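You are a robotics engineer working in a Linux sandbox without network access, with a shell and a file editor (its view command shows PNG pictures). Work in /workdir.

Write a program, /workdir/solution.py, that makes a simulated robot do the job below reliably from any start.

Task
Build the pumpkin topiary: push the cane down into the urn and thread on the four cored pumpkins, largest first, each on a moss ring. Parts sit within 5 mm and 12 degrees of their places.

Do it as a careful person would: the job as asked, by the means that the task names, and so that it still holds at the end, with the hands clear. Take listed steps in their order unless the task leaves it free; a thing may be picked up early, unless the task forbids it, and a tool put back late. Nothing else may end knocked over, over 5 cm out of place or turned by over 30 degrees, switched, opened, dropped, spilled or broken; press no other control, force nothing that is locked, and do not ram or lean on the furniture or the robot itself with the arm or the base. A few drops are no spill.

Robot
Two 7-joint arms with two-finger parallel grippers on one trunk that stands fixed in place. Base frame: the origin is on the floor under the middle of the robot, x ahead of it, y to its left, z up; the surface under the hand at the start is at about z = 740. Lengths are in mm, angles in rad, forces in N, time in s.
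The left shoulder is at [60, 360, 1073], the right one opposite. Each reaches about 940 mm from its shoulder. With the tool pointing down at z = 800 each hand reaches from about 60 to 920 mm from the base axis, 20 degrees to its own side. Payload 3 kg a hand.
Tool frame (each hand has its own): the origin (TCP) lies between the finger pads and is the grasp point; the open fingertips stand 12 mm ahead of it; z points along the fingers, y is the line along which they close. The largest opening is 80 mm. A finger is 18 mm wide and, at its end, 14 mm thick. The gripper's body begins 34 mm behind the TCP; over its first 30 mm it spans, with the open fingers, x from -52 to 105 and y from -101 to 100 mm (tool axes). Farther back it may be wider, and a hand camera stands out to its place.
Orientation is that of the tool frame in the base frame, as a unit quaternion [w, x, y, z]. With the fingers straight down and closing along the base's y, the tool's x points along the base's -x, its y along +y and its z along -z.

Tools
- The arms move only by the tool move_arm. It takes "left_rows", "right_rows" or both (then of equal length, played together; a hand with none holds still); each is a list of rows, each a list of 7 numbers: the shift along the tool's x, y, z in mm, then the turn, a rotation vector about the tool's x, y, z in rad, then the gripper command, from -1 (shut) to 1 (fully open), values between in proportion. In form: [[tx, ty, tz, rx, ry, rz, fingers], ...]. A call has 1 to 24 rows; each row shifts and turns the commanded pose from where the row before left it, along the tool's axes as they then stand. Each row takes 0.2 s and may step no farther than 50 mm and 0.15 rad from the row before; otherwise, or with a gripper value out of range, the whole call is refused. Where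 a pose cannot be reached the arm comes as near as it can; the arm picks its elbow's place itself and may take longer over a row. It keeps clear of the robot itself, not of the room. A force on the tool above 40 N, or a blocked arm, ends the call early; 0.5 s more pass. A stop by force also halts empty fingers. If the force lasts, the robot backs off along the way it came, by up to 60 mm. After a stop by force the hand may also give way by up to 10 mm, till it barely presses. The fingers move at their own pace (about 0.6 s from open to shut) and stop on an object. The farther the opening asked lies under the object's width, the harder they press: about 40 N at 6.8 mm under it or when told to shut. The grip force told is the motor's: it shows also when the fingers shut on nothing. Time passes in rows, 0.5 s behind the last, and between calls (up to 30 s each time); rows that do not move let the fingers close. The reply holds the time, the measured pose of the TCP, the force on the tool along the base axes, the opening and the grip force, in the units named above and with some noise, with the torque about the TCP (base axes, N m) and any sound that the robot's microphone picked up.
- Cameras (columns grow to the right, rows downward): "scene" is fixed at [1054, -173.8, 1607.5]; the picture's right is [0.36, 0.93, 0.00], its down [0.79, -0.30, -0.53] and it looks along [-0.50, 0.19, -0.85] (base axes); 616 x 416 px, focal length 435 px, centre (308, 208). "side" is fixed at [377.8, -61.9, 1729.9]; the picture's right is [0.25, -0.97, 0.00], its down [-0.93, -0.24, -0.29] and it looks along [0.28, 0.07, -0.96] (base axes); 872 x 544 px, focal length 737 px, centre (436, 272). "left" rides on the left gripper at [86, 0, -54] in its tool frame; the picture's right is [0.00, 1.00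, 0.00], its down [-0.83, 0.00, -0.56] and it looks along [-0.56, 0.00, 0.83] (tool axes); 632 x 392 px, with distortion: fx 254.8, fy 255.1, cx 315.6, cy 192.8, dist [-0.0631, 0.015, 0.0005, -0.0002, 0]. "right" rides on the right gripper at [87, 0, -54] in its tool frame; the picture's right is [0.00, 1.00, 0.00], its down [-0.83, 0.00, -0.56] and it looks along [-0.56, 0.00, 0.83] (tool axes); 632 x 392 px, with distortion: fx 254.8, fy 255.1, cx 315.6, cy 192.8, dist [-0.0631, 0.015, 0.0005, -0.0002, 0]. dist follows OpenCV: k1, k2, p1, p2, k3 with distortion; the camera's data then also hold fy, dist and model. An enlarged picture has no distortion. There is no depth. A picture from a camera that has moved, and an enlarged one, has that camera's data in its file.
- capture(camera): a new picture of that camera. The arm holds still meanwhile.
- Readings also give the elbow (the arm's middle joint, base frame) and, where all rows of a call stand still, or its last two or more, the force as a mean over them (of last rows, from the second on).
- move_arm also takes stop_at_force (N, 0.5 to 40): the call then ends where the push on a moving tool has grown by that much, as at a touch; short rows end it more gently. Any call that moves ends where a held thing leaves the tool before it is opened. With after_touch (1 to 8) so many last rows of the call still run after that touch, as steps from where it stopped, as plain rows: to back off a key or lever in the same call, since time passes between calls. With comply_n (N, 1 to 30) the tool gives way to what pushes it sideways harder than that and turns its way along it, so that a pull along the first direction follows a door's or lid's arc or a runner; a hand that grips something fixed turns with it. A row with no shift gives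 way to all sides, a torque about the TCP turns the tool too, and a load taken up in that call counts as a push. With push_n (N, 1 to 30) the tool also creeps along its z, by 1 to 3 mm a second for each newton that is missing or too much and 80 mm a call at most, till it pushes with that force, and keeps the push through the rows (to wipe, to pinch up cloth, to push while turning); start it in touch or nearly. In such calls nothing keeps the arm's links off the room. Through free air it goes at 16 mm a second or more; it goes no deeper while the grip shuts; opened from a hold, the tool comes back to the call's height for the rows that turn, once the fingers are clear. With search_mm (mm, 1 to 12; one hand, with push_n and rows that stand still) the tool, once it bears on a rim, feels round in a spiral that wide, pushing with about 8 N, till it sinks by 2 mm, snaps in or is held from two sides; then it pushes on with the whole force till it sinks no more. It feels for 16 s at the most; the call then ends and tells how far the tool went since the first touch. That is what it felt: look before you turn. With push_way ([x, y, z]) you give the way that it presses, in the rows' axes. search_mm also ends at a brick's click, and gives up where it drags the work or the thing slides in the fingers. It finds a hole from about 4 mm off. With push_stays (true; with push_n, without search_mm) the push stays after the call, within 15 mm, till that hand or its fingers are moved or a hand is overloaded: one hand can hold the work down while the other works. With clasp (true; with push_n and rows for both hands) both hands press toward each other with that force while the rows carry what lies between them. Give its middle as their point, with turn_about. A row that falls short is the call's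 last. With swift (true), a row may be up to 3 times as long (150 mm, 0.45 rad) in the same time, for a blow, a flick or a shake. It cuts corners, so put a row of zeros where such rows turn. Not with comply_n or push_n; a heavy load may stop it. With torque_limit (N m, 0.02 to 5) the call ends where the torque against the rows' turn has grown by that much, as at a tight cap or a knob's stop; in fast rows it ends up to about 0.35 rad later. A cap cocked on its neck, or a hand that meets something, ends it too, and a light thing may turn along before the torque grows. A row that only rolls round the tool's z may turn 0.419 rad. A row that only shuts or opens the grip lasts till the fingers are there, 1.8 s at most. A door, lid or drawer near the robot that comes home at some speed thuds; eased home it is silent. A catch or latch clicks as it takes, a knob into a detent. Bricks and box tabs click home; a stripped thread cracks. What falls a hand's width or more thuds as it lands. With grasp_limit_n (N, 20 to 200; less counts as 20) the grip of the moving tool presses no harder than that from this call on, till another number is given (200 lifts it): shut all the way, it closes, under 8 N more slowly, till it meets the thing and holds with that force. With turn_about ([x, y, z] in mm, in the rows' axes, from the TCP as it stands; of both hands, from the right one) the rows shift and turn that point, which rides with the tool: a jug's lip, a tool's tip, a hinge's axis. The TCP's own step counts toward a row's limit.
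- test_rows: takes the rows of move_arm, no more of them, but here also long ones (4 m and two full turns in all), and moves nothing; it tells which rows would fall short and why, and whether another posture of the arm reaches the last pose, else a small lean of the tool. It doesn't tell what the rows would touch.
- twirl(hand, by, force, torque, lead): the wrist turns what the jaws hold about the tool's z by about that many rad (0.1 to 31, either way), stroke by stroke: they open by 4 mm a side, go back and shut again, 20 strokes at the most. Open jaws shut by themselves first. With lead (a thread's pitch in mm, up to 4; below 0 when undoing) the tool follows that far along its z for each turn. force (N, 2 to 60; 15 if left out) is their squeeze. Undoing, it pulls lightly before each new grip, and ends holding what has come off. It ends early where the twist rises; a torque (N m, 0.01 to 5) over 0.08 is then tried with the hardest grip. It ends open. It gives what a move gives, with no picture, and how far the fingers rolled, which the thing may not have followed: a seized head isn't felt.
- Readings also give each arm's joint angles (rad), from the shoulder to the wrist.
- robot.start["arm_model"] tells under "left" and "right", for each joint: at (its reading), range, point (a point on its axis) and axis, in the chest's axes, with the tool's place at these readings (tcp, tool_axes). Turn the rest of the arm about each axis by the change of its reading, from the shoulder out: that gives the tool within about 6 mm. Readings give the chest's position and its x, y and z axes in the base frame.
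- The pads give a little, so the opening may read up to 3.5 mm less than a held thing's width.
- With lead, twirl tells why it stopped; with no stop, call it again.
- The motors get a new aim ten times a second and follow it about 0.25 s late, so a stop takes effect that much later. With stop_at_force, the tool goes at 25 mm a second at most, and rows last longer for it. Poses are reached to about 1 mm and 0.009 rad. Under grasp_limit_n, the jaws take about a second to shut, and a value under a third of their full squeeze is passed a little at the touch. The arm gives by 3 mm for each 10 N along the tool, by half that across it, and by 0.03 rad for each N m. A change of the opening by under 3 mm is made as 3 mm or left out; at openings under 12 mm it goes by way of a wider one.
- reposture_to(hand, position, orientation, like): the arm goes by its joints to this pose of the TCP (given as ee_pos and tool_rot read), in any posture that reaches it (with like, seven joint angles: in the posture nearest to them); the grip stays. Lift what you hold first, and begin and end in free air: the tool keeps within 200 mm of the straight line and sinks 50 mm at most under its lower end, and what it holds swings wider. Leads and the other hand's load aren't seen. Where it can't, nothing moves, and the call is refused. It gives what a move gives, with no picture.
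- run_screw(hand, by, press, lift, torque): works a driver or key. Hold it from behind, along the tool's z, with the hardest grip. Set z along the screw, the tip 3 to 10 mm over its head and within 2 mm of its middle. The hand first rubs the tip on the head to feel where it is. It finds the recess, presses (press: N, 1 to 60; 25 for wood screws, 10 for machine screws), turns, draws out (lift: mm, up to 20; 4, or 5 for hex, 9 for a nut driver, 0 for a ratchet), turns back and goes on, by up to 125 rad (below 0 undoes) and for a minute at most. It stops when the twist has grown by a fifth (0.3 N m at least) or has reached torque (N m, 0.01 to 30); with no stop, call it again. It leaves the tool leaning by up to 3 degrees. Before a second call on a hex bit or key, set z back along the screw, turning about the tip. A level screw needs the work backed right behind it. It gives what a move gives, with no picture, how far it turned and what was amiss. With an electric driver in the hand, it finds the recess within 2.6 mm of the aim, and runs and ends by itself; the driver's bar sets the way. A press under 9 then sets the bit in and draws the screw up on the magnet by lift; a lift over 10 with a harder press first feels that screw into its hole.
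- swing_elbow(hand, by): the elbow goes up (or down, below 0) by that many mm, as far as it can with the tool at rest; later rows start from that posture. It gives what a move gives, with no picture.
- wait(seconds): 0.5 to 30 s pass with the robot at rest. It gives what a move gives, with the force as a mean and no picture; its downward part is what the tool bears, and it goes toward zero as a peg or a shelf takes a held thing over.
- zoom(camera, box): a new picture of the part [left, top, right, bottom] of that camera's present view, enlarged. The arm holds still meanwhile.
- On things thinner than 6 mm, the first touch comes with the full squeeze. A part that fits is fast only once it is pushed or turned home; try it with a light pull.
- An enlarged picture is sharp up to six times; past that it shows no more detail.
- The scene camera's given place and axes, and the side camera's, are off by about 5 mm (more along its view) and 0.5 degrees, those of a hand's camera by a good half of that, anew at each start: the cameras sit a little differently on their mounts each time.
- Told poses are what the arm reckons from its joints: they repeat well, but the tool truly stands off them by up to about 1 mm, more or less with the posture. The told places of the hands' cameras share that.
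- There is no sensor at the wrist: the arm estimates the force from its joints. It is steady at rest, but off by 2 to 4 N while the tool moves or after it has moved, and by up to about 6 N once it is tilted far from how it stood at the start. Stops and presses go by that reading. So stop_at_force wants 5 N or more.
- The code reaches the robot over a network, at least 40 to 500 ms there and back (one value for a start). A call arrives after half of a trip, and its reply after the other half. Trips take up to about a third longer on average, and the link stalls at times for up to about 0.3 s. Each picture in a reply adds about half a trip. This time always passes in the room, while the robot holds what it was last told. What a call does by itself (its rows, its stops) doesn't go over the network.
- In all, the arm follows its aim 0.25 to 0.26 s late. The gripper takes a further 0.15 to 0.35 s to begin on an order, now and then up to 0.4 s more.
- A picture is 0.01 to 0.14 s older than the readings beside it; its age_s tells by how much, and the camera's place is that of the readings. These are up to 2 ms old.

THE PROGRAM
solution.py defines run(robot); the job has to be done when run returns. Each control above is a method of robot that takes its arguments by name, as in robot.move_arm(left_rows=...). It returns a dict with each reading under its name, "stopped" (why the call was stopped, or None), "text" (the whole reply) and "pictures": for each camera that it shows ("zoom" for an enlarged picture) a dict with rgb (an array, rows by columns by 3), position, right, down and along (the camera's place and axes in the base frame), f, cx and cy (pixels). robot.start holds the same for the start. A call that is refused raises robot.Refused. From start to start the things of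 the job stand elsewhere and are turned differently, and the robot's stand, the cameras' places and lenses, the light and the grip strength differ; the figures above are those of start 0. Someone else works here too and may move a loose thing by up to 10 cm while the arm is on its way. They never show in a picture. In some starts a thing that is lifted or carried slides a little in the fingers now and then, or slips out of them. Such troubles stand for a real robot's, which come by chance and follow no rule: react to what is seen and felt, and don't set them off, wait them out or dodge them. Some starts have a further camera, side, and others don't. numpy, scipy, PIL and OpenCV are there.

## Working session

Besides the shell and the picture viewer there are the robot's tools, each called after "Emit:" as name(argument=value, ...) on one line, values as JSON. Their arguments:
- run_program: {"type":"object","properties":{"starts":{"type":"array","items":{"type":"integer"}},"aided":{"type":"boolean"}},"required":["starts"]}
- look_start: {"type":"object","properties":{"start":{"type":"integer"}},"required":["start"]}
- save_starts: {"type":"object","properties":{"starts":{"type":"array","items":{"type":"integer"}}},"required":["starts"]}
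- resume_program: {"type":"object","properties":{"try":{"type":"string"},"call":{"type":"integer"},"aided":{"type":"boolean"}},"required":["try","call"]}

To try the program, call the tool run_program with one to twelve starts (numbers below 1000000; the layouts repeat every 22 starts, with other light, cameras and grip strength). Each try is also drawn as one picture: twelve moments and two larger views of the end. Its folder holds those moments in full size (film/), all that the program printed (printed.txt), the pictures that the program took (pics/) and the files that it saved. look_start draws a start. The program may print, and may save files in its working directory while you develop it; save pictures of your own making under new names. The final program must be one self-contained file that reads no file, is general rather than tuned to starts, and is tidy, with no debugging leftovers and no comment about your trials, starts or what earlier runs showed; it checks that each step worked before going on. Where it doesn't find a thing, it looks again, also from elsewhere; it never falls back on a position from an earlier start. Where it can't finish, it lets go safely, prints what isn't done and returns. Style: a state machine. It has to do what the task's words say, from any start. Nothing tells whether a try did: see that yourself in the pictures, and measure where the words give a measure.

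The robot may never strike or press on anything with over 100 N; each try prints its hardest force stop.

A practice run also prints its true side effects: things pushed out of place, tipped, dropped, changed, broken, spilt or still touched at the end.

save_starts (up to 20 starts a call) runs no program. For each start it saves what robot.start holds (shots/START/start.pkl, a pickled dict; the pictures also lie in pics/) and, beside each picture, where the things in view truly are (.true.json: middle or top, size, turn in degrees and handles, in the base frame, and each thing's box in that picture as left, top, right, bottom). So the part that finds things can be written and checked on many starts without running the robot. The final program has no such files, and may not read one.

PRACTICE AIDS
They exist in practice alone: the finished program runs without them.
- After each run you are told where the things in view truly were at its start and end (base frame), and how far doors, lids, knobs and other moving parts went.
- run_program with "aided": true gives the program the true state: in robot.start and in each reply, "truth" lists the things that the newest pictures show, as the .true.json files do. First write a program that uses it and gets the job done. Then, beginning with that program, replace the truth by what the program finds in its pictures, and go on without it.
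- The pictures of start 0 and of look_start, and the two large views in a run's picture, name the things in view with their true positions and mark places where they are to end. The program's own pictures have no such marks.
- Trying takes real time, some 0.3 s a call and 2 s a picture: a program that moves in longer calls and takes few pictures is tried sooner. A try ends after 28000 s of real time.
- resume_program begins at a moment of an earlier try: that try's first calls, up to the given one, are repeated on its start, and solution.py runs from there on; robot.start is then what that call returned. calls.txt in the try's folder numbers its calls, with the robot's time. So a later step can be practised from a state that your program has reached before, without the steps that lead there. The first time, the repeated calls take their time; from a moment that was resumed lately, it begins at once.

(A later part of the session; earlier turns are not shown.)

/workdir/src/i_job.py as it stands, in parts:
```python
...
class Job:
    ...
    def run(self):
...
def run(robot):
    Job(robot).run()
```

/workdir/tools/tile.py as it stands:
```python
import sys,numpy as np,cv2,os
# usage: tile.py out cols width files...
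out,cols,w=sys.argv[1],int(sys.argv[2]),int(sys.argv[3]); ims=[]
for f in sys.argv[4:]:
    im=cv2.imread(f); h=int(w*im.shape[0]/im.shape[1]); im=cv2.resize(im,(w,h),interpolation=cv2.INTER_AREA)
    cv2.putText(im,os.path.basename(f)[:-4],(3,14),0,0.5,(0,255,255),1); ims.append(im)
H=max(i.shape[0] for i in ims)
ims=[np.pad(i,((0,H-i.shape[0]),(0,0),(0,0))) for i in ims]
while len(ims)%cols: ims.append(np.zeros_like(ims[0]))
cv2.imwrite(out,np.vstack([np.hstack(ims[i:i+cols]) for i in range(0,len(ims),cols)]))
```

View /workdir/view/end029.png

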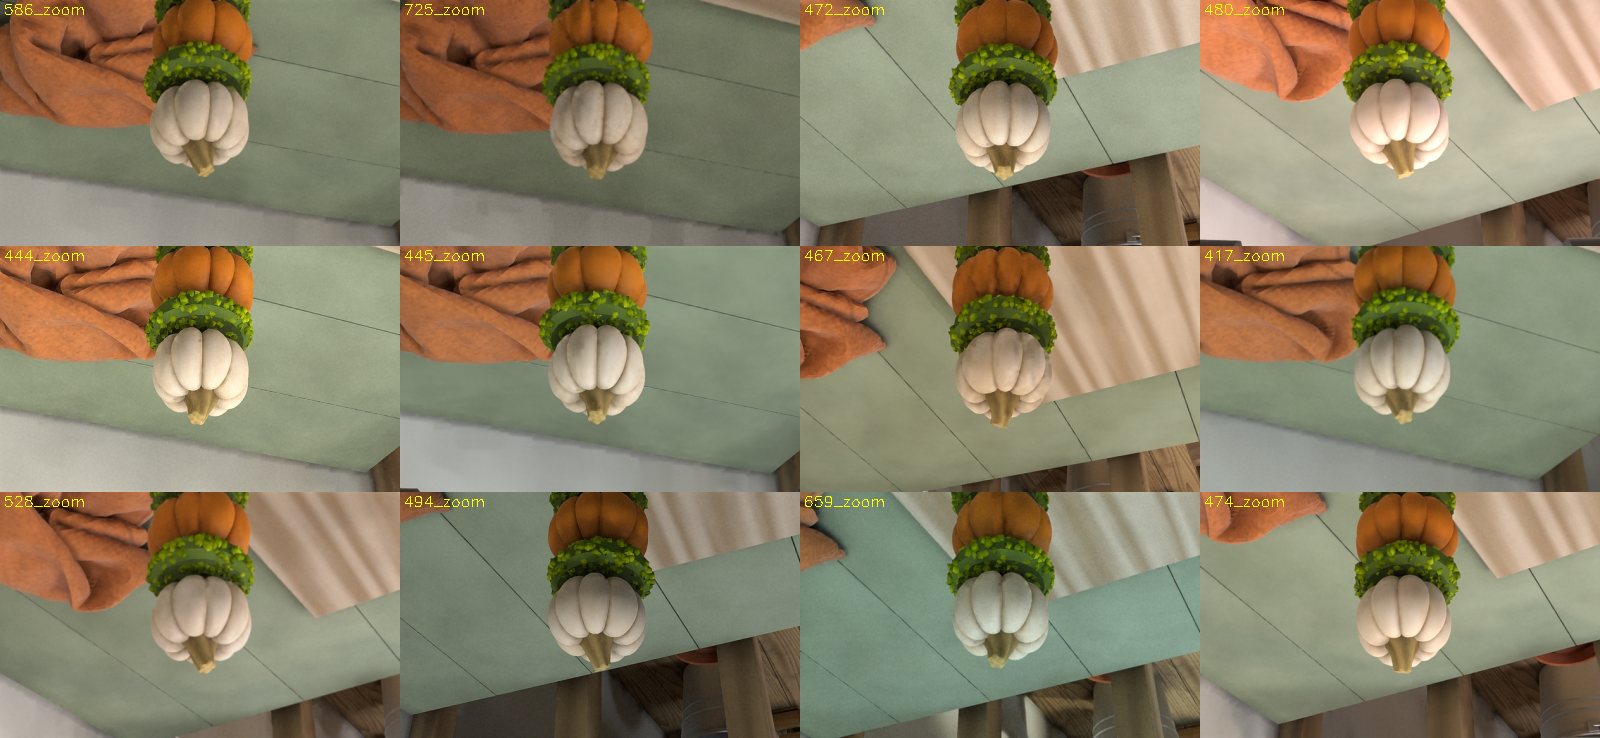

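Emit:
run_program(starts=[1012,1013,1014,1015,1016,1017,1018,1019,1020,1021,1030,1032])

```text
start 1012: the program ran to its end; ended at 837 s after 524 calls; force stops 0; side effects: none; picture: runs/030_start1012/film.png
truly, at the start (base frame, mm): iron urn middle [697.0, -27.0, 782.0], turned 88.0 degrees; moss ring middle [758.0, 181.0, 759.0], turned 106.0 degrees; large cored pumpkin middle [841.0, -226.0, 771.0], turned -88.0 degrees; moss ring middle [740.0, -209.0, 759.0], turned -69.0 degrees; medium cored pumpkin middle [557.0, 167.0, 764.0], turned -52.0 degrees; moss ring middle [593.0, -240.0, 759.0], turned 146.0 degrees; small cored pumpkin middle [830.0, -25.0, 767.0], turned -83.0 degrees; moss ring middle [718.0, -140.0, 759.0], turned 84.0 degrees; stemmed cored pumpkin middle [823.0, -100.0, 771.0], turned 131.0 degrees; garden cane middle [611.0, -15.0, 768.0], turned 54.0 degrees; topiary board middle [711.0, -12.0, 754.0], turned -88.0 degrees; folded blue t-shirt middle [763.0, -463.0, 771.0], turned -89.0 degrees; folded blue t-shirt middle [761.0, -460.0, 750.0], turned -91.0 degrees
truly, at the end (base frame, mm): iron urn middle [697.0, -27.0, 782.0], turned 88.0 degrees; moss ring middle [697.0, -27.0, 869.0], turned 10.0 degrees; large cored pumpkin middle [696.0, -27.0, 842.0], turned -23.0 degrees; moss ring middle [697.0, -27.0, 815.0], turned -37.0 degrees; medium cored pumpkin middle [697.0, -28.0, 894.0], turned 137.0 degrees; moss ring middle [697.0, -29.0, 919.0], turned 150.0 degrees; small cored pumpkin middle [697.0, -29.0, 942.0], turned 122.0 degrees; moss ring middle [697.0, -29.0, 965.0], turned 143.0 degrees; stemmed cored pumpkin middle [697.0, -28.0, 991.0], turned 160.0 degrees; garden cane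 middle [697.0, -28.0, 879.0], turned 53.0 degrees
pick: the right hand lost what it held
The topiary is built.

start 1013: the program ran to its end; ended at 707 s after 419 calls; force stops 0; side effects: none; picture: runs/030_start1013/film.png
truly, at the start (base frame, mm): iron urn middle [806.0, -103.0, 782.0], turned -2.0 degrees; moss ring middle [635.0, 134.0, 759.0], turned 97.0 degrees; large cored pumpkin middle [804.0, -292.0, 771.0], turned -59.0 degrees; moss ring middle [711.0, 106.0, 759.0], turned 69.0 degrees; medium cored pumpkin middle [690.0, 220.0, 762.0], turned 78.0 degrees; moss ring middle [894.0, -284.0, 757.0], turned 62.0 degrees; small cored pumpkin middle [778.0, 138.0, 767.0], turned 90.0 degrees; moss ring middle [639.0, -233.0, 759.0], turned 97.0 degrees; stemmed cored pumpkin middle [831.0, -191.0, 771.0], turned -12.0 degrees; garden cane middle [656.0, -57.0, 768.0], turned 165.0 degrees; folded blue t-shirt middle [813.0, -463.0, 771.0], turned -89.0 degrees; folded blue t-shirt middle [811.0, -460.0, 750.0], turned -91.0 degrees; topiary board middle [756.0, -59.0, 754.0], turned -91.0 degrees
truly, at the end (base frame, mm): iron urn middle [806.0, -103.0, 782.0], turned -2.0 degrees; moss ring middle [806.0, -105.0, 965.0], turned 126.0 degrees; large cored pumpkin middle [806.0, -104.0, 842.0], turned 65.0 degrees; moss ring middle [806.0, -104.0, 919.0], turned 102.0 degrees; medium cored pumpkin middle [806.0, -104.0, 894.0], turned -138.0 degrees; moss ring middle [806.0, -103.0, 815.0], turned -119.0 degrees; small cored pumpkin middle [807.0, -104.0, 942.0], turned -176.0 degrees; moss ring middle [807.0, -103.0, 869.0], turned 108.0 degrees; stemmed cored pumpkin middle [807.0, -104.0, 991.0], turned 15.0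 degrees; garden cane middle [806.0, -104.0, 879.0], turned 70.0 degrees
The topiary is built.

start 1014: the program ran to its end; ended at 768 s after 499 calls; force stops 0; side effects: none; picture: runs/030_start1014/film.png
truly, at the start (base frame, mm): iron urn middle [741.0, -70.0, 782.0], turned 87.0 degrees; moss ring middle [671.0, 127.0, 759.0], turned -166.0 degrees; large cored pumpkin middle [667.0, -183.0, 771.0], turned -81.0 degrees; moss ring middle [685.0, 65.0, 759.0], turned -90.0 degrees; medium cored pumpkin middle [564.0, 131.0, 762.0], turned -9.0 degrees; moss ring middle [602.0, -305.0, 759.0], turned 6.0 degrees; small cored pumpkin middle [596.0, 213.0, 761.0], turned 66.0 degrees; moss ring middle [757.0, 36.0, 759.0], turned 133.0 degrees; stemmed cored pumpkin middle [830.0, 8.0, 771.0], turned 174.0 degrees; garden cane middle [615.0, -60.0, 768.0], turned 172.0 degrees; folded blue t-shirt middle [763.0, -463.0, 771.0], turned -89.0 degrees; folded blue t-shirt middle [761.0, -460.0, 750.0], turned -91.0 degrees; topiary board middle [715.0, -60.0, 754.0], turned -90.0 degrees; index card middle [836.0, 590.0, 881.0], turned -90.0 degrees
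truly, at the end (base frame, mm): iron urn middle [741.0, -70.0, 782.0], turned 87.0 degrees; moss ring middle [741.0, -70.0, 919.0], turned 72.0 degrees; large cored pumpkin middle [741.0, -71.0, 842.0], turned -57.0 degrees; moss ring middle [742.0, -71.0, 869.0], turned -56.0 degrees; medium cored pumpkin middle [741.0, -72.0, 894.0], turned -154.0 degrees; moss ring middle [742.0, -72.0, 965.0], turned -77.0 degrees; small cored pumpkin middle [742.0, -71.0, 942.0], turned 3.0 degrees; moss ring middle [742.0, -70.0, 815.0], turned 144.0 degrees; stemmed cored pumpkin middle [742.0, -72.0, 991.0], turned 161.0 degrees; garden cane middle [741.0, -71.0, 879.0], turned 65.0 degrees
aim_part: the right hand lost what it held
pick: the left hand lost what it held
The topiary is built.

start 1015: the program ran to its end; ended at 874 s after 503 calls; force stops 0; side effects: none; picture: runs/030_start1015/film.png
truly, at the start (base frame, mm): iron urn middle [782.0, 183.0, 782.0], turned 173.0 degrees; moss ring middle [821.0, 311.0, 759.0], turned -177.0 degrees; large cored pumpkin middle [580.0, -130.0, 771.0], turned 107.0 degrees; moss ring middle [783.0, 45.0, 759.0], turned 41.0 degrees; medium cored pumpkin middle [564.0, 304.0, 763.0], turned -126.0 degrees; moss ring middle [856.0, -136.0, 756.0], turned -106.0 degrees; small cored pumpkin middle [731.0, 347.0, 767.0], turned -138.0 degrees; moss ring middle [814.0, -59.0, 759.0], turned 54.0 degrees; stemmed cored pumpkin middle [669.0, 47.0, 771.0], turned 175.0 degrees; garden cane middle [612.0, 102.0, 768.0], turned -162.0 degrees; folded blue t-shirt middle [763.0, -313.0, 771.0], turned -89.0 degrees; folded blue t-shirt middle [761.0, -310.0, 750.0], turned -91.0 degrees; topiary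 board middle [712.0, 102.0, 754.0], turned -90.0 degrees
truly, at the end (base frame, mm): iron urn middle [782.0, 183.0, 782.0], turned 173.0 degrees; moss ring middle [783.0, 184.0, 815.0], turned 153.0 degrees; large cored pumpkin middle [782.0, 183.0, 842.0], turned 86.0 degrees; moss ring middle [781.0, 185.0, 869.0], turned -74.0 degrees; medium cored pumpkin middle [782.0, 184.0, 894.0], turned 46.0 degrees; moss ring middle [781.0, 185.0, 965.0], turned -166.0 degrees; small cored pumpkin middle [781.0, 185.0, 942.0], turned 84.0 degrees; moss ring middle [783.0, 186.0, 919.0], turned -58.0 degrees; stemmed cored pumpkin middle [782.0, 186.0, 991.0], turned 149.0 degrees; garden cane middle [782.0, 184.0, 879.0], turned -69.0 degrees
aim_part: the left hand lost what it held
The topiary is built.

start 1016: the program ran to its end; ended at 678 s after 414 calls; force stops 0; side effects: none; picture: runs/030_start1016/film.png
truly, at the start (base frame, mm): iron urn middle [748.0, -56.0, 782.0], turned -88.0 degrees; moss ring middle [614.0, 186.0, 759.0], turned -91.0 degrees; large cored pumpkin middle [844.0, -285.0, 771.0], turned -111.0 degrees; moss ring middle [630.0, 91.0, 759.0], turned -75.0 degrees; medium cored pumpkin middle [805.0, 95.0, 769.0], turned 43.0 degrees; moss ring middle [575.0, -236.0, 758.0], turned -77.0 degrees; small cored pumpkin middle [707.0, 172.0, 767.0], turned -155.0 degrees; moss ring middle [661.0, -81.0, 759.0], turned -164.0 degrees; stemmed cored pumpkin middle [810.0, -153.0, 771.0], turned -14.0 degrees; garden cane middle [608.0, -62.0, 768.0], turned -179.0 degrees; topiary board middle [708.0, -58.0, 754.0], turned -88.0 degrees; folded blue t-shirt middle [763.0, -463.0, 771.0], turned -89.0 degrees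; folded blue t-shirt middle [761.0, -460.0, 750.0], turned -91.0 degrees
truly, at the end (base frame, mm): iron urn middle [748.0, -56.0, 782.0], turned -88.0 degrees; moss ring middle [751.0, -56.0, 919.0], turned 132.0 degrees; large cored pumpkin middle [749.0, -57.0, 842.0], turned 17.0 degrees; moss ring middle [750.0, -58.0, 869.0], turned 169.0 degrees; medium cored pumpkin middle [750.0, -58.0, 894.0], turned 12.0 degrees; moss ring middle [749.0, -58.0, 965.0], turned -58.0 degrees; small cored pumpkin middle [749.0, -56.0, 942.0], turned 95.0 degrees; moss ring middle [750.0, -57.0, 815.0], turned -42.0 degrees; stemmed cored pumpkin middle [750.0, -56.0, 991.0], turned 30.0 degrees; garden cane middle [749.0, -57.0, 879.0], turned 57.0 degrees
The topiary is built.

start 1017: the program ran to its end; ended at 1680 s after 797 calls; force stops 0; side effects: tp pumpkin3 on the floor; picture: runs/030_start1017/film.png
truly, at the start (base frame, mm): iron urn middle [694.0, 15.0, 782.0], turned -77.0 degrees; moss ring middle [570.0, 218.0, 755.0], turned -21.0 degrees; large cored pumpkin middle [828.0, -185.0, 771.0], turned 116.0 degrees; moss ring middle [737.0, 285.0, 759.0], turned 37.0 degrees; medium cored pumpkin middle [730.0, 202.0, 769.0], turned 100.0 degrees; moss ring middle [695.0, -85.0, 759.0], turned -90.0 degrees; small cored pumpkin middle [828.0, 281.0, 767.0], turned 92.0 degrees; moss ring middle [655.0, -158.0, 759.0], turned -23.0 degrees; stemmed cored pumpkin middle [822.0, 184.0, 771.0], turned 117.0 degrees; garden cane middle [615.0, 40.0, 768.0], turned 29.0 degrees; folded blue t-shirt middle [763.0, -363.0, 771.0], turned -89.0 degrees; folded blue t-shirt middle [761.0, -360.0, 750.0], turned -91.0 degrees;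 topiary board middle [715.0, 40.0, 754.0], turned -90.0 degrees
truly, at the end (base frame, mm): iron urn middle [694.0, 15.0, 782.0], turned -77.0 degrees; moss ring middle [694.0, 16.0, 965.0], turned -31.0 degrees; large cored pumpkin middle [694.0, 14.0, 842.0], turned -176.0 degrees; moss ring middle [693.0, 16.0, 919.0], turned -2.0 degrees; medium cored pumpkin middle [693.0, 16.0, 894.0], turned -43.0 degrees; moss ring middle [693.0, 14.0, 815.0], turned -76.0 degrees; small cored pumpkin middle [693.0, 15.0, 942.0], turned 20.0 degrees; moss ring middle [693.0, 14.0, 869.0], turned 7.0 degrees; stemmed cored pumpkin middle [244.0, -197.0, 17.0], turned -174.0 degrees; garden cane middle [693.0, 15.0, 879.0], turned -57.0 degrees
approach_part: the moss ring is no longer where it was
aim_part: the left hand lost what it held
aim_part: the left hand lost what it held
turn_over: the left hand lost what it held
set_down: the right hand lost what it held
choose: the stemmed pumpkin is not in sight
check_stack: the stemmed pumpkin is not on the cane
choose: the stemmed pumpkin is not in sight
check_stack: the stemmed pumpkin is not on the cane
choose: the stemmed pumpkin is not in sight
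check_stack: the stemmed pumpkin is not on the cane
choose: the stemmed pumpkin is not in sight
check_stack: the stemmed pumpkin is not on the cane
Not done: thread on the stemmed pumpkin.

start 1018: the program ran to its end; ended at 765 s after 466 calls; force stops 0; side effects: none; picture: runs/030_start1018/film.png
truly, at the start (base frame, mm): iron urn middle [755.0, 40.0, 782.0], turned -90.0 degrees; moss ring middle [711.0, 272.0, 759.0], turned -107.0 degrees; large cored pumpkin middle [732.0, -163.0, 771.0], turned -13.0 degrees; moss ring middle [674.0, 151.0, 759.0], turned -72.0 degrees; medium cored pumpkin middle [785.0, 155.0, 769.0], turned -50.0 degrees; moss ring middle [771.0, -46.0, 759.0], turned -169.0 degrees; small cored pumpkin middle [782.0, 242.0, 767.0], turned -10.0 degrees; moss ring middle [856.0, -200.0, 757.0], turned -90.0 degrees; stemmed cored pumpkin middle [562.0, -134.0, 761.0], turned -46.0 degrees; garden cane middle [615.0, 40.0, 768.0], turned 179.0 degrees; folded blue t-shirt middle [763.0, -363.0, 771.0], turned -89.0 degrees; folded blue t-shirt middle [761.0, -360.0, 750.0], turned -91.0 degrees; topiary board middle [715.0, 40.0, 754.0], turned -90.0 degrees
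truly, at the end (base frame, mm): iron urn middle [755.0, 40.0, 782.0], turned -90.0 degrees; moss ring middle [755.0, 41.0, 919.0], turned 111.0 degrees; large cored pumpkin middle [754.0, 41.0, 842.0], turned 20.0 degrees; moss ring middle [756.0, 42.0, 869.0], turned -102.0 degrees; medium cored pumpkin middle [754.0, 42.0, 894.0], turned -109.0 degrees; moss ring middle [756.0, 42.0, 815.0], turned 172.0 degrees; small cored pumpkin middle [755.0, 41.0, 942.0], turned -135.0 degrees; moss ring middle [755.0, 43.0, 965.0], turned -144.0 degrees; stemmed cored pumpkin middle [755.0, 41.0, 991.0], turned 118.0 degrees; garden cane middle [755.0, 41.0, 879.0], turned -58.0 degrees
approach_part: the stemmed pumpkin is no longer where it was
The topiary is built.

start 1019: the program ran to its end; ended at 735 s after 447 calls; force stops 0; side effects: none; picture: runs/030_start1019/film.png
truly, at the start (base frame, mm): iron urn middle [702.0, -61.0, 782.0], turned -174.0 degrees; moss ring middle [687.0, 43.0, 759.0], turned -47.0 degrees; large cored pumpkin middle [764.0, -282.0, 771.0], turned -12.0 degrees; moss ring middle [574.0, 19.0, 757.0], turned 0.0 degrees; medium cored pumpkin middle [575.0, 215.0, 763.0], turned -159.0 degrees; moss ring middle [811.0, 4.0, 759.0], turned 157.0 degrees; small cored pumpkin middle [731.0, 124.0, 767.0], turned 167.0 degrees; moss ring middle [805.0, -145.0, 759.0], turned 44.0 degrees; stemmed cored pumpkin middle [837.0, 77.0, 771.0], turned 9.0 degrees; garden cane middle [615.0, -46.0, 768.0], turned 22.0 degrees; topiary board middle [715.0, -48.0, 754.0], turned -91.0 degrees
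truly, at the end (base frame, mm): iron urn middle [702.0, -61.0, 782.0], turned -174.0 degrees; moss ring middle [703.0, -60.0, 815.0], turned -75.0 degrees; large cored pumpkin middle [702.0, -61.0, 842.0], turned 57.0 degrees; moss ring middle [702.0, -62.0, 965.0], turned 22.0 degrees; medium cored pumpkin middle [702.0, -61.0, 894.0], turned 158.0 degrees; moss ring middle [703.0, -60.0, 919.0], turned -146.0 degrees; small cored pumpkin middle [704.0, -61.0, 942.0], turned 43.0 degrees; moss ring middle [702.0, -60.0, 869.0], turned 72.0 degrees; stemmed cored pumpkin middle [703.0, -61.0, 991.0], turned -54.0 degrees; garden cane middle [703.0, -61.0, 879.0], turned 57.0 degrees
The topiary is built.

start 1020: the program ran to its end; ended at 757 s after 434 calls; force stops 0; side effects: none; picture: runs/030_start1020/film.png
truly, at the start (base frame, mm): iron urn middle [782.0, 68.0, 782.0], turned -86.0 degrees; moss ring middle [670.0, 182.0, 759.0], turned 178.0 degrees; large cored pumpkin middle [743.0, -125.0, 771.0], turned 12.0 degrees; moss ring middle [744.0, -28.0, 759.0], turned 40.0 degrees; medium cored pumpkin middle [561.0, 344.0, 761.0], turned 18.0 degrees; moss ring middle [573.0, 123.0, 756.0], turned 94.0 degrees; small cored pumpkin middle [795.0, 268.0, 767.0], turned 0.0 degrees; moss ring middle [568.0, 53.0, 755.0], turned 12.0 degrees; stemmed cored pumpkin middle [777.0, 188.0, 771.0], turned 110.0 degrees; garden cane middle [615.0, 90.0, 768.0], turned 174.0 degrees; folded blue t-shirt middle [763.0, -313.0, 771.0], turned -89.0 degrees; folded blue t-shirt middle [761.0, -310.0, 750.0], turned -91.0 degrees; topiary board middle [715.0, 90.0, 754.0], turned -90.0 degrees
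truly, at the end (base frame, mm): iron urn middle [782.0, 68.0, 782.0], turned -86.0 degrees; moss ring middle [783.0, 69.0, 815.0], turned 151.0 degrees; large cored pumpkin middle [782.0, 68.0, 842.0], turned 104.0 degrees; moss ring middle [782.0, 67.0, 869.0], turned 65.0 degrees; medium cored pumpkin middle [781.0, 68.0, 894.0], turned -160.0 degrees; moss ring middle [782.0, 69.0, 919.0], turned 16.0 degrees; small cored pumpkin middle [782.0, 69.0, 942.0], turned -65.0 degrees; moss ring middle [781.0, 68.0, 965.0], turned -32.0 degrees; stemmed cored pumpkin middle [782.0, 68.0, 991.0], turned 51.0 degrees; garden cane middle [782.0, 68.0, 879.0], turned -68.0 degrees
The topiary is built.

start 1021: the program ran to its end; ended at 701 s after 428 calls; force stops 0; side effects: none; picture: runs/030_start1021/film.png
truly, at the start (base frame, mm): iron urn middle [710.0, 88.0, 782.0], turned 176.0 degrees; moss ring middle [725.0, 330.0, 759.0], turned 51.0 degrees; large cored pumpkin middle [806.0, -124.0, 771.0], turned 26.0 degrees; moss ring middle [637.0, 349.0, 759.0], turned -134.0 degrees; medium cored pumpkin middle [565.0, 249.0, 763.0], turned -78.0 degrees; moss ring middle [804.0, 156.0, 759.0], turned -8.0 degrees; small cored pumpkin middle [817.0, 53.0, 767.0], turned -14.0 degrees; moss ring middle [623.0, -119.0, 759.0], turned -27.0 degrees; stemmed cored pumpkin middle [711.0, -78.0, 771.0], turned -59.0 degrees; garden cane middle [615.0, 90.0, 768.0], turned 87.0 degrees; folded blue t-shirt middle [763.0, -313.0, 771.0], turned -89.0 degrees; folded blue t-shirt middle [761.0, -310.0, 750.0], turned -91.0 degrees; topiary board middle [715.0, 90.0, 754.0], turned -90.0 degrees
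truly, at the end (base frame, mm): iron urn middle [710.0, 88.0, 782.0], turned 176.0 degrees; moss ring middle [709.0, 89.0, 919.0], turned -4.0 degrees; large cored pumpkin middle [710.0, 87.0, 842.0], turned 93.0 degrees; moss ring middle [710.0, 88.0, 965.0], turned -161.0 degrees; medium cored pumpkin middle [710.0, 89.0, 894.0], turned -91.0 degrees; moss ring middle [710.0, 88.0, 815.0], turned -20.0 degrees; small cored pumpkin middle [710.0, 88.0, 942.0], turned -110.0 degrees; moss ring middle [711.0, 87.0, 869.0], turned -11.0 degrees; stemmed cored pumpkin middle [711.0, 87.0, 991.0], turned 2.0 degrees; garden cane middle [710.0, 88.0, 879.0], turned -57.0 degrees
The topiary is built.

start 1030: the program ran to its end; ended at 1354 s after 732 calls; force stops 0; side effects: none; picture: runs/030_start1030/film.png
truly, at the start (base frame, mm): iron urn middle [761.0, -152.0, 782.0], turned -179.0 degrees; moss ring middle [765.0, 212.0, 755.0], turned -2.0 degrees; large cored pumpkin middle [717.0, -44.0, 771.0], turned 164.0 degrees; moss ring middle [670.0, -133.0, 759.0], turned -176.0 degrees; medium cored pumpkin middle [782.0, 118.0, 769.0], turned -103.0 degrees; moss ring middle [861.0, -259.0, 755.0], turned 91.0 degrees; small cored pumpkin middle [669.0, 260.0, 756.0], turned -43.0 degrees; moss ring middle [575.0, -228.0, 757.0], turned -103.0 degrees; stemmed cored pumpkin middle [702.0, 35.0, 771.0], turned -171.0 degrees; garden cane middle [615.0, -60.0, 768.0], turned 155.0 degrees; index card middle [836.0, 590.0, 881.0], turned -90.0 degrees; topiary board middle [715.0, -60.0, 754.0], turned -90.0 degrees
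truly, at the end (base frame, mm): iron urn middle [761.0, -152.0, 782.0], turned -179.0 degrees; moss ring middle [893.0, 41.0, 747.0], turned -37.0 degrees; large cored pumpkin middle [761.0, -152.0, 842.0], turned -65.0 degrees; moss ring middle [761.0, -153.0, 869.0], turned -40.0 degrees; medium cored pumpkin middle [761.0, -152.0, 894.0], turned 159.0 degrees; moss ring middle [761.0, -154.0, 919.0], turned -130.0 degrees; small cored pumpkin middle [761.0, -154.0, 942.0], turned 165.0 degrees; moss ring middle [761.0, -151.0, 815.0], turned 169.0 degrees; stemmed cored pumpkin middle [702.0, 35.0, 771.0], turned -171.0 degrees; garden cane middle [761.0, -153.0, 879.0], turned 68.0 degrees
set_down: the right hand lost what it held
approach_part: the small pumpkin is no longer where it was
aim_part: the left hand lost what it held
choose: the moss ring is not in sight
check_stack: the moss ring is not on the cane
choose: the moss ring is not in sight
check_stack: the moss ring is not on the cane
Not done: thread on the moss ring, thread on the stemmed pumpkin.

start 1032: the program ran to its end; ended at 927 s after 531 calls; force stops 0; side effects: none; picture: runs/030_start1032/film.png
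truly, at the start (base frame, mm): iron urn middle [691.0, -92.0, 782.0], turned 92.0 degrees; moss ring middle [774.0, 183.0, 759.0], turned 2.0 degrees; large cored pumpkin middle [757.0, -292.0, 771.0], turned -32.0 degrees; moss ring middle [568.0, 93.0, 757.0], turned -138.0 degrees; medium cored pumpkin middle [722.0, 47.0, 769.0], turned -126.0 degrees; moss ring middle [593.0, -249.0, 759.0], turned 48.0 degrees; small cored pumpkin middle [645.0, 217.0, 758.0], turned -62.0 degrees; moss ring middle [793.0, -56.0, 759.0], turned 63.0 degrees; stemmed cored pumpkin middle [799.0, 60.0, 771.0], turned -15.0 degrees; garden cane middle [612.0, -62.0, 768.0], turned 29.0 degrees; folded blue t-shirt middle [763.0, -463.0, 771.0], turned -89.0 degrees; folded blue t-shirt middle [761.0, -460.0, 750.0], turned -91.0 degrees; topiary board middle [712.0, -60.0, 754.0], turned -89.0 degrees
truly, at the end (base frame, mm): iron urn middle [691.0, -92.0, 782.0], turned 92.0 degrees; moss ring middle [692.0, -91.0, 919.0], turned -130.0 degrees; large cored pumpkin middle [691.0, -92.0, 842.0], turned 35.0 degrees; moss ring middle [693.0, -91.0, 965.0], turned -116.0 degrees; medium cored pumpkin middle [692.0, -92.0, 894.0], turned 173.0 degrees; moss ring middle [691.0, -92.0, 869.0], turned 54.0 degrees; small cored pumpkin middle [692.0, -91.0, 942.0], turned -166.0 degrees; moss ring middle [692.0, -93.0, 815.0], turned 173.0 degrees; stemmed cored pumpkin middle [691.0, -92.0, 991.0], turned -78.0 degrees; garden cane middle [691.0, -92.0, 879.0], turned 58.0 degrees
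aim_part: the right hand lost what it held
approach_part: the left arm finds no free way
The topiary is built.
```

```bash
cd /workdir; cat runs/030_start1030/printed.txt; ls runs/030_start1030/pics | tail -130 | tr '\n' ' ' | sed 's/[0-9]*_[a-z]*.json//g'; tail -5 runs/030_start1030/calls.txt
```

```text
set_down: the right hand lost what it held
approach_part: the small pumpkin is no longer where it was
aim_part: the left hand lost what it held
choose: the moss ring is not in sight
check_stack: the moss ring is not on the cane
choose: the moss ring is not in sight
check_stack: the moss ring is not on the cane
Not done: thread on the moss ring, thread on the stemmed pumpkin.
 576_zoom.png  579_zoom.png  581_zoom.png  584_zoom.png  586_zoom.png  589_zoom.png  592_zoom.png  608_zoom.png  611_zoom.png  614_zoom.png  619_zoom.png  621_zoom.png  624_zoom.png  628_left.png  629_zoom.png  630_zoom.png  631_zoom.png  632_zoom.png  633_zoom.png  637_right.png  638_zoom.png  639_zoom.png  640_zoom.png  641_zoom.png  642_zoom.png  648_zoom.png  652_zoom.png  665_zoom.png  668_zoom.png  672_zoom.png  674_zoom.png  687_zoom.png  689_zoom.png  692_zoom.png  696_zoom.png  700_zoom.png  702_zoom.png  704_zoom.png  720_zoom.png  722_zoom.png  724_zoom.png  739_zoom.png  741_zoom.png  743_zoom.png  750_zoom.png  753_zoom.png  756_zoom.png  758_zoom.png  760_zoom.png  762_zoom.png  764_zoom.png  769_left.png  770_zoom.png  771_zoom.png  772_zoom.png  773_zoom.png  774_zoom.png  778_right.png  779_zoom.png  780_zoom.png  781_zoom.png  782_zoom.png  783_zoom.png  788_zoom.png  792_zoom.png 728 1337.4 s move_arm
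729 1339.6 s move_arm
730 1341.2 s reposture_to
731 1341.3 s zoom
732 1353.6 s move_arm
```

View /workdir/runs/030_start1030/film.png

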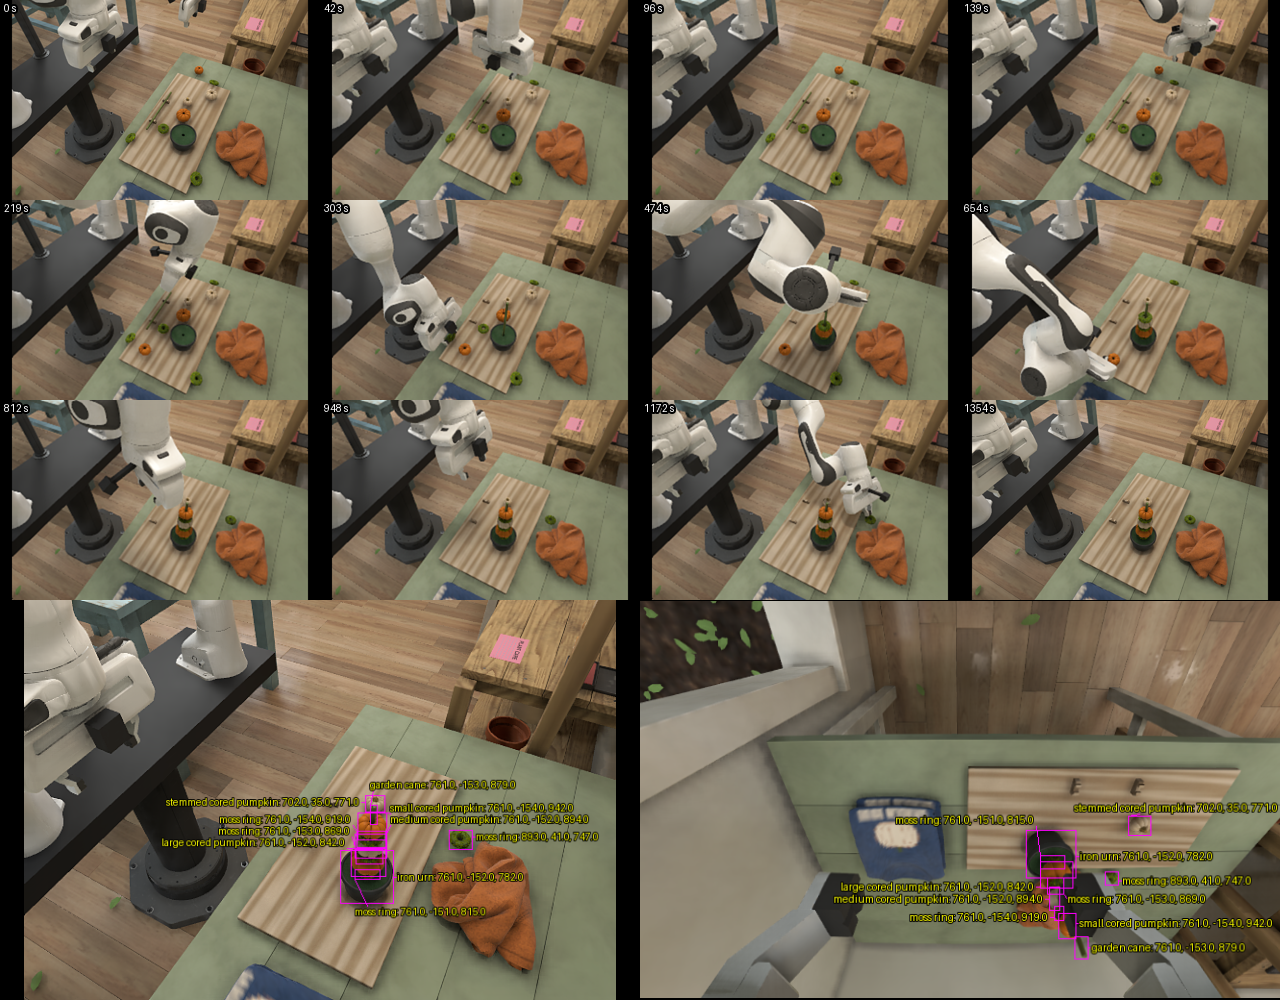

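View /workdir/runs/030_start1017/film.png

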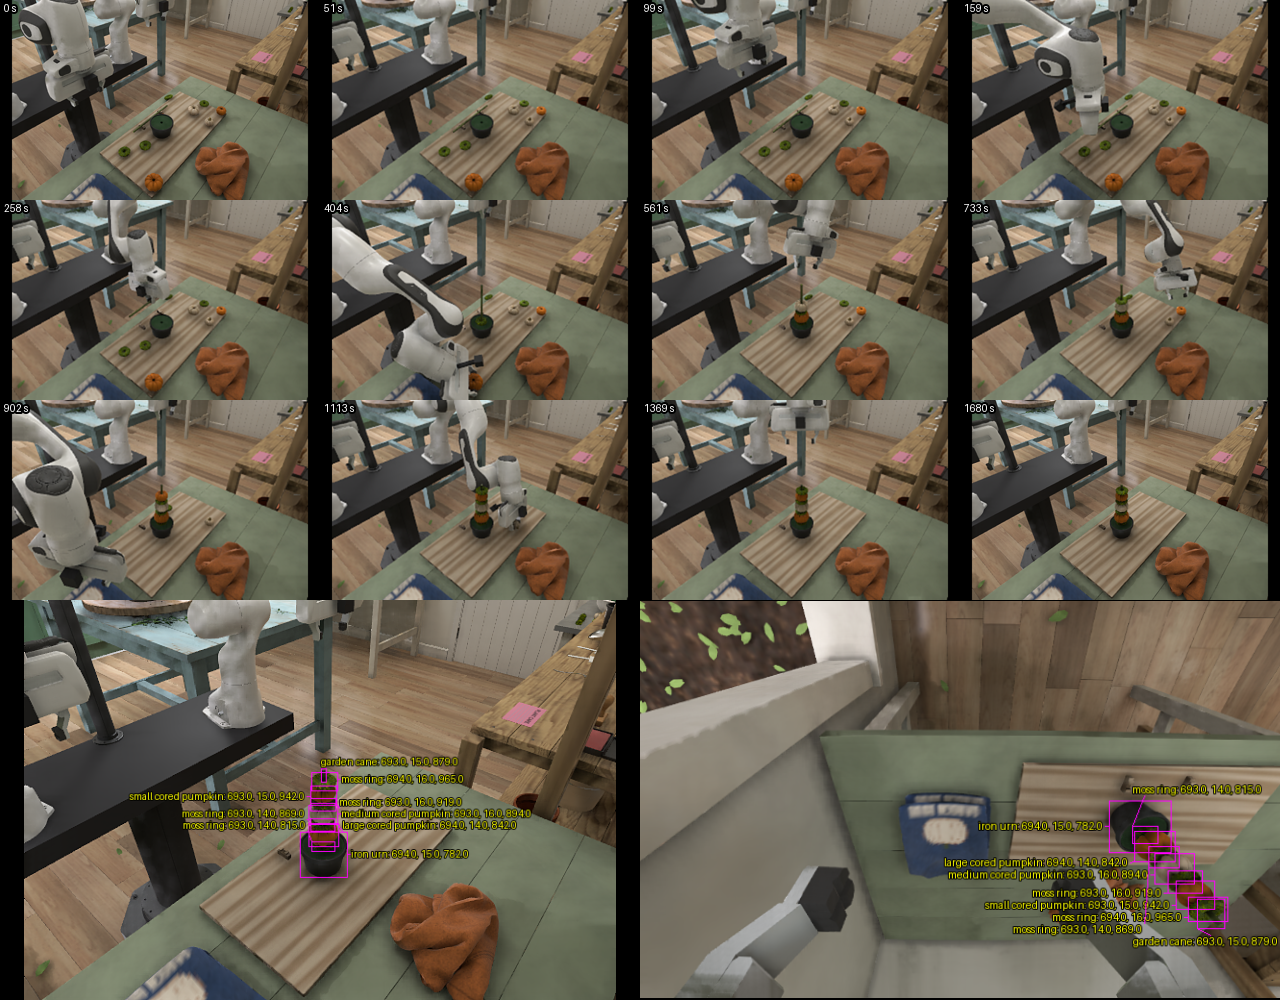

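```bash
cd /workdir && python3 - <<'E'
import glob,subprocess
d='runs/030_start1030'
p=sorted(glob.glob(d+'/pics/*.png'), key=lambda f:int(f.split('/')[-1].split('_')[0]))
p=[f for f in p if int(f.split('/')[-1].split('_')[0])>=500]
print(len(p),[f.split('/')[-1][:-4] for f in p])
subprocess.run(['python3','tools/tile.py','view/a.png','9','200']+p)
E
awk '$1>=455' runs/030_start1030/calls.txt | awk '{printf "%s:%s:%s ", $1,int($2),substr($4,1,1)}'
```

```text
84 ['505_zoom', '509_zoom', '528_zoom', '530_zoom', '536_zoom', '545_zoom', '552_left', '553_zoom', '554_zoom', '555_zoom', '556_zoom', '557_zoom', '562_right', '563_zoom', '564_zoom', '565_zoom', '566_zoom', '567_zoom', '572_zoom', '576_zoom', '579_zoom', '581_zoom', '584_zoom', '586_zoom', '589_zoom', '592_zoom', '608_zoom', '611_zoom', '614_zoom', '619_zoom', '621_zoom', '624_zoom', '628_left', '629_zoom', '630_zoom', '631_zoom', '632_zoom', '633_zoom', '637_right', '638_zoom', '639_zoom', '640_zoom', '641_zoom', '642_zoom', '648_zoom', '652_zoom', '665_zoom', '668_zoom', '672_zoom', '674_zoom', '687_zoom', '689_zoom', '692_zoom', '696_zoom', '700_zoom', '702_zoom', '704_zoom', '720_zoom', '722_zoom', '724_zoom', '739_zoom', '741_zoom', '743_zoom', '750_zoom', '753_zoom', '756_zoom', '758_zoom', '760_zoom', '762_zoom', '764_zoom', '769_left', '770_zoom', '771_zoom', '772_zoom', '773_zoom', '774_zoom', '778_right', '779_zoom', '780_zoom', '781_zoom', '782_zoom', '783_zoom', '788_zoom', '792_zoom']
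455:731:z 456:734:m 457:735:m 458:739:m 459:740:z 460:741:m 461:742:m 462:742:m 463:745:m 464:745:m 465:746:m 466:747:m 467:749:m 468:750:m 469:755:m 470:756:m 471:757:m 472:758:m 473:760:m 474:761:m 475:762:m 476:764:m 477:765:r 478:765:z 479:768:m 480:768:z 481:770:m 482:775:m 483:776:m 484:777:r 485:778:z 486:779:m 487:779:m 488:780:m 489:783:m 490:783:m 491:784:m 492:785:m 493:787:m 494:787:z 495:788:m 496:794:m 497:798:m 498:799:m 499:803:m 500:805:m 501:805:c 502:805:z 503:805:z 504:805:z 505:806:z 506:806:z 507:808:m 508:811:m 509:812:m 510:812:c 511:813:z 512:813:z 513:813:z 514:813:z 515:813:z 516:821:m 517:827:m 518:832:m 519:833:r 520:833:z 521:839:m 522:841:m 523:843:r 524:843:z 525:847:m 526:850:m 527:850:z 528:852:m 529:853:z 530:855:m 531:855:z 532:860:m 533:860:z 534:866:m 535:868:m 536:868:z 537:874:m 538:878:m 539:878:z 540:890:m 541:891:m 542:897:m 543:899:m 544:900:r 545:901:r 546:905:m 547:908:m 548:911:m 549:912:m 550:913:m 551:919:m 552:920:m 553:922:r 554:922:z 555:928:m 556:929:m 557:929:z 558:935:m 559:940:m 560:940:z 561:943:m 562:945:r 563:948:m 564:948:z 565:953:m 566:953:z 567:958:m 568:960:m 569:960:z 570:963:m 571:966:m 572:966:m 573:967:c 574:967:z 575:967:z 576:967:z 577:967:z 578:967:z 579:970:m 580:971:m 581:972:m 582:972:c 583:972:z 584:973:z 585:973:z 586:973:z 587:973:z 588:979:m 589:985:m 590:990:m 591:992:m 592:994:r 593:994:z 594:999:m 595:1001:m 596:1001:z 597:1011:m 598:1017:m 599:1019:m 600:1020:r 601:1024:m 602:1027:m 603:1030:m 604:1031:m 605:1033:m 606:1038:m 607:1040:m 608:1042:r 609:1042:z 610:1048:m 611:1049:m 612:1049:z 613:1055:m 614:1060:m 615:1060:z 616:1062:m 617:1062:z 618:1072:m 619:1077:m 620:1079:m 621:1081:r 622:1085:m 623:1088:m 624:1091:m 625:1092:m 626:1094:m 627:1099:m 628:1103:m 629:1105:r 630:1105:z 631:1107:m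 632:1108:z 633:1111:m 634:1111:z 635:1114:m 636:1120:m 637:1124:m 638:1124:z 639:1129:m 640:1131:m 641:1133:r 642:1133:z 643:1136:m 644:1136:z 645:1140:m 646:1140:z 647:1153:m 648:1155:r 649:1157:m 650:1162:m 651:1166:m 652:1168:r 653:1172:m 654:1175:m 655:1178:m 656:1179:m 657:1180:m 658:1186:m 659:1188:m 660:1189:r 661:1189:z 662:1192:m 663:1192:z 664:1195:m 665:1195:z 666:1205:m 667:1210:m 668:1216:m 669:1216:m 670:1219:r 671:1222:m 672:1225:m 673:1229:m 674:1230:m 675:1231:m 676:1237:m 677:1238:m 678:1240:r 679:1240:z 680:1243:m 681:1243:z 682:1246:m 683:1246:z 684:1250:m 685:1251:r 686:1257:m 687:1262:m 688:1264:m 689:1266:r 690:1266:z 691:1271:m 692:1273:m 693:1273:z 694:1275:m 695:1277:r 696:1277:z 697:1282:m 698:1282:z 699:1286:m 700:1287:z 701:1290:m 702:1291:z 703:1294:m 704:1294:z 705:1298:m 706:1301:m 707:1302:m 708:1302:c 709:1302:z 710:1302:z 711:1302:z 712:1303:z 713:1303:z 714:1306:m 715:1309:m 716:1311:m 717:1311:c 718:1311:z 719:1311:z 720:1311:z 721:1311:z 722:1312:z 723:1320:m 724:1325:m 725:1330:m 726:1331:r 727:1331:z 728:1337:m 729:1339:m 730:1341:r 731:1341:z 732:1353:m 
```

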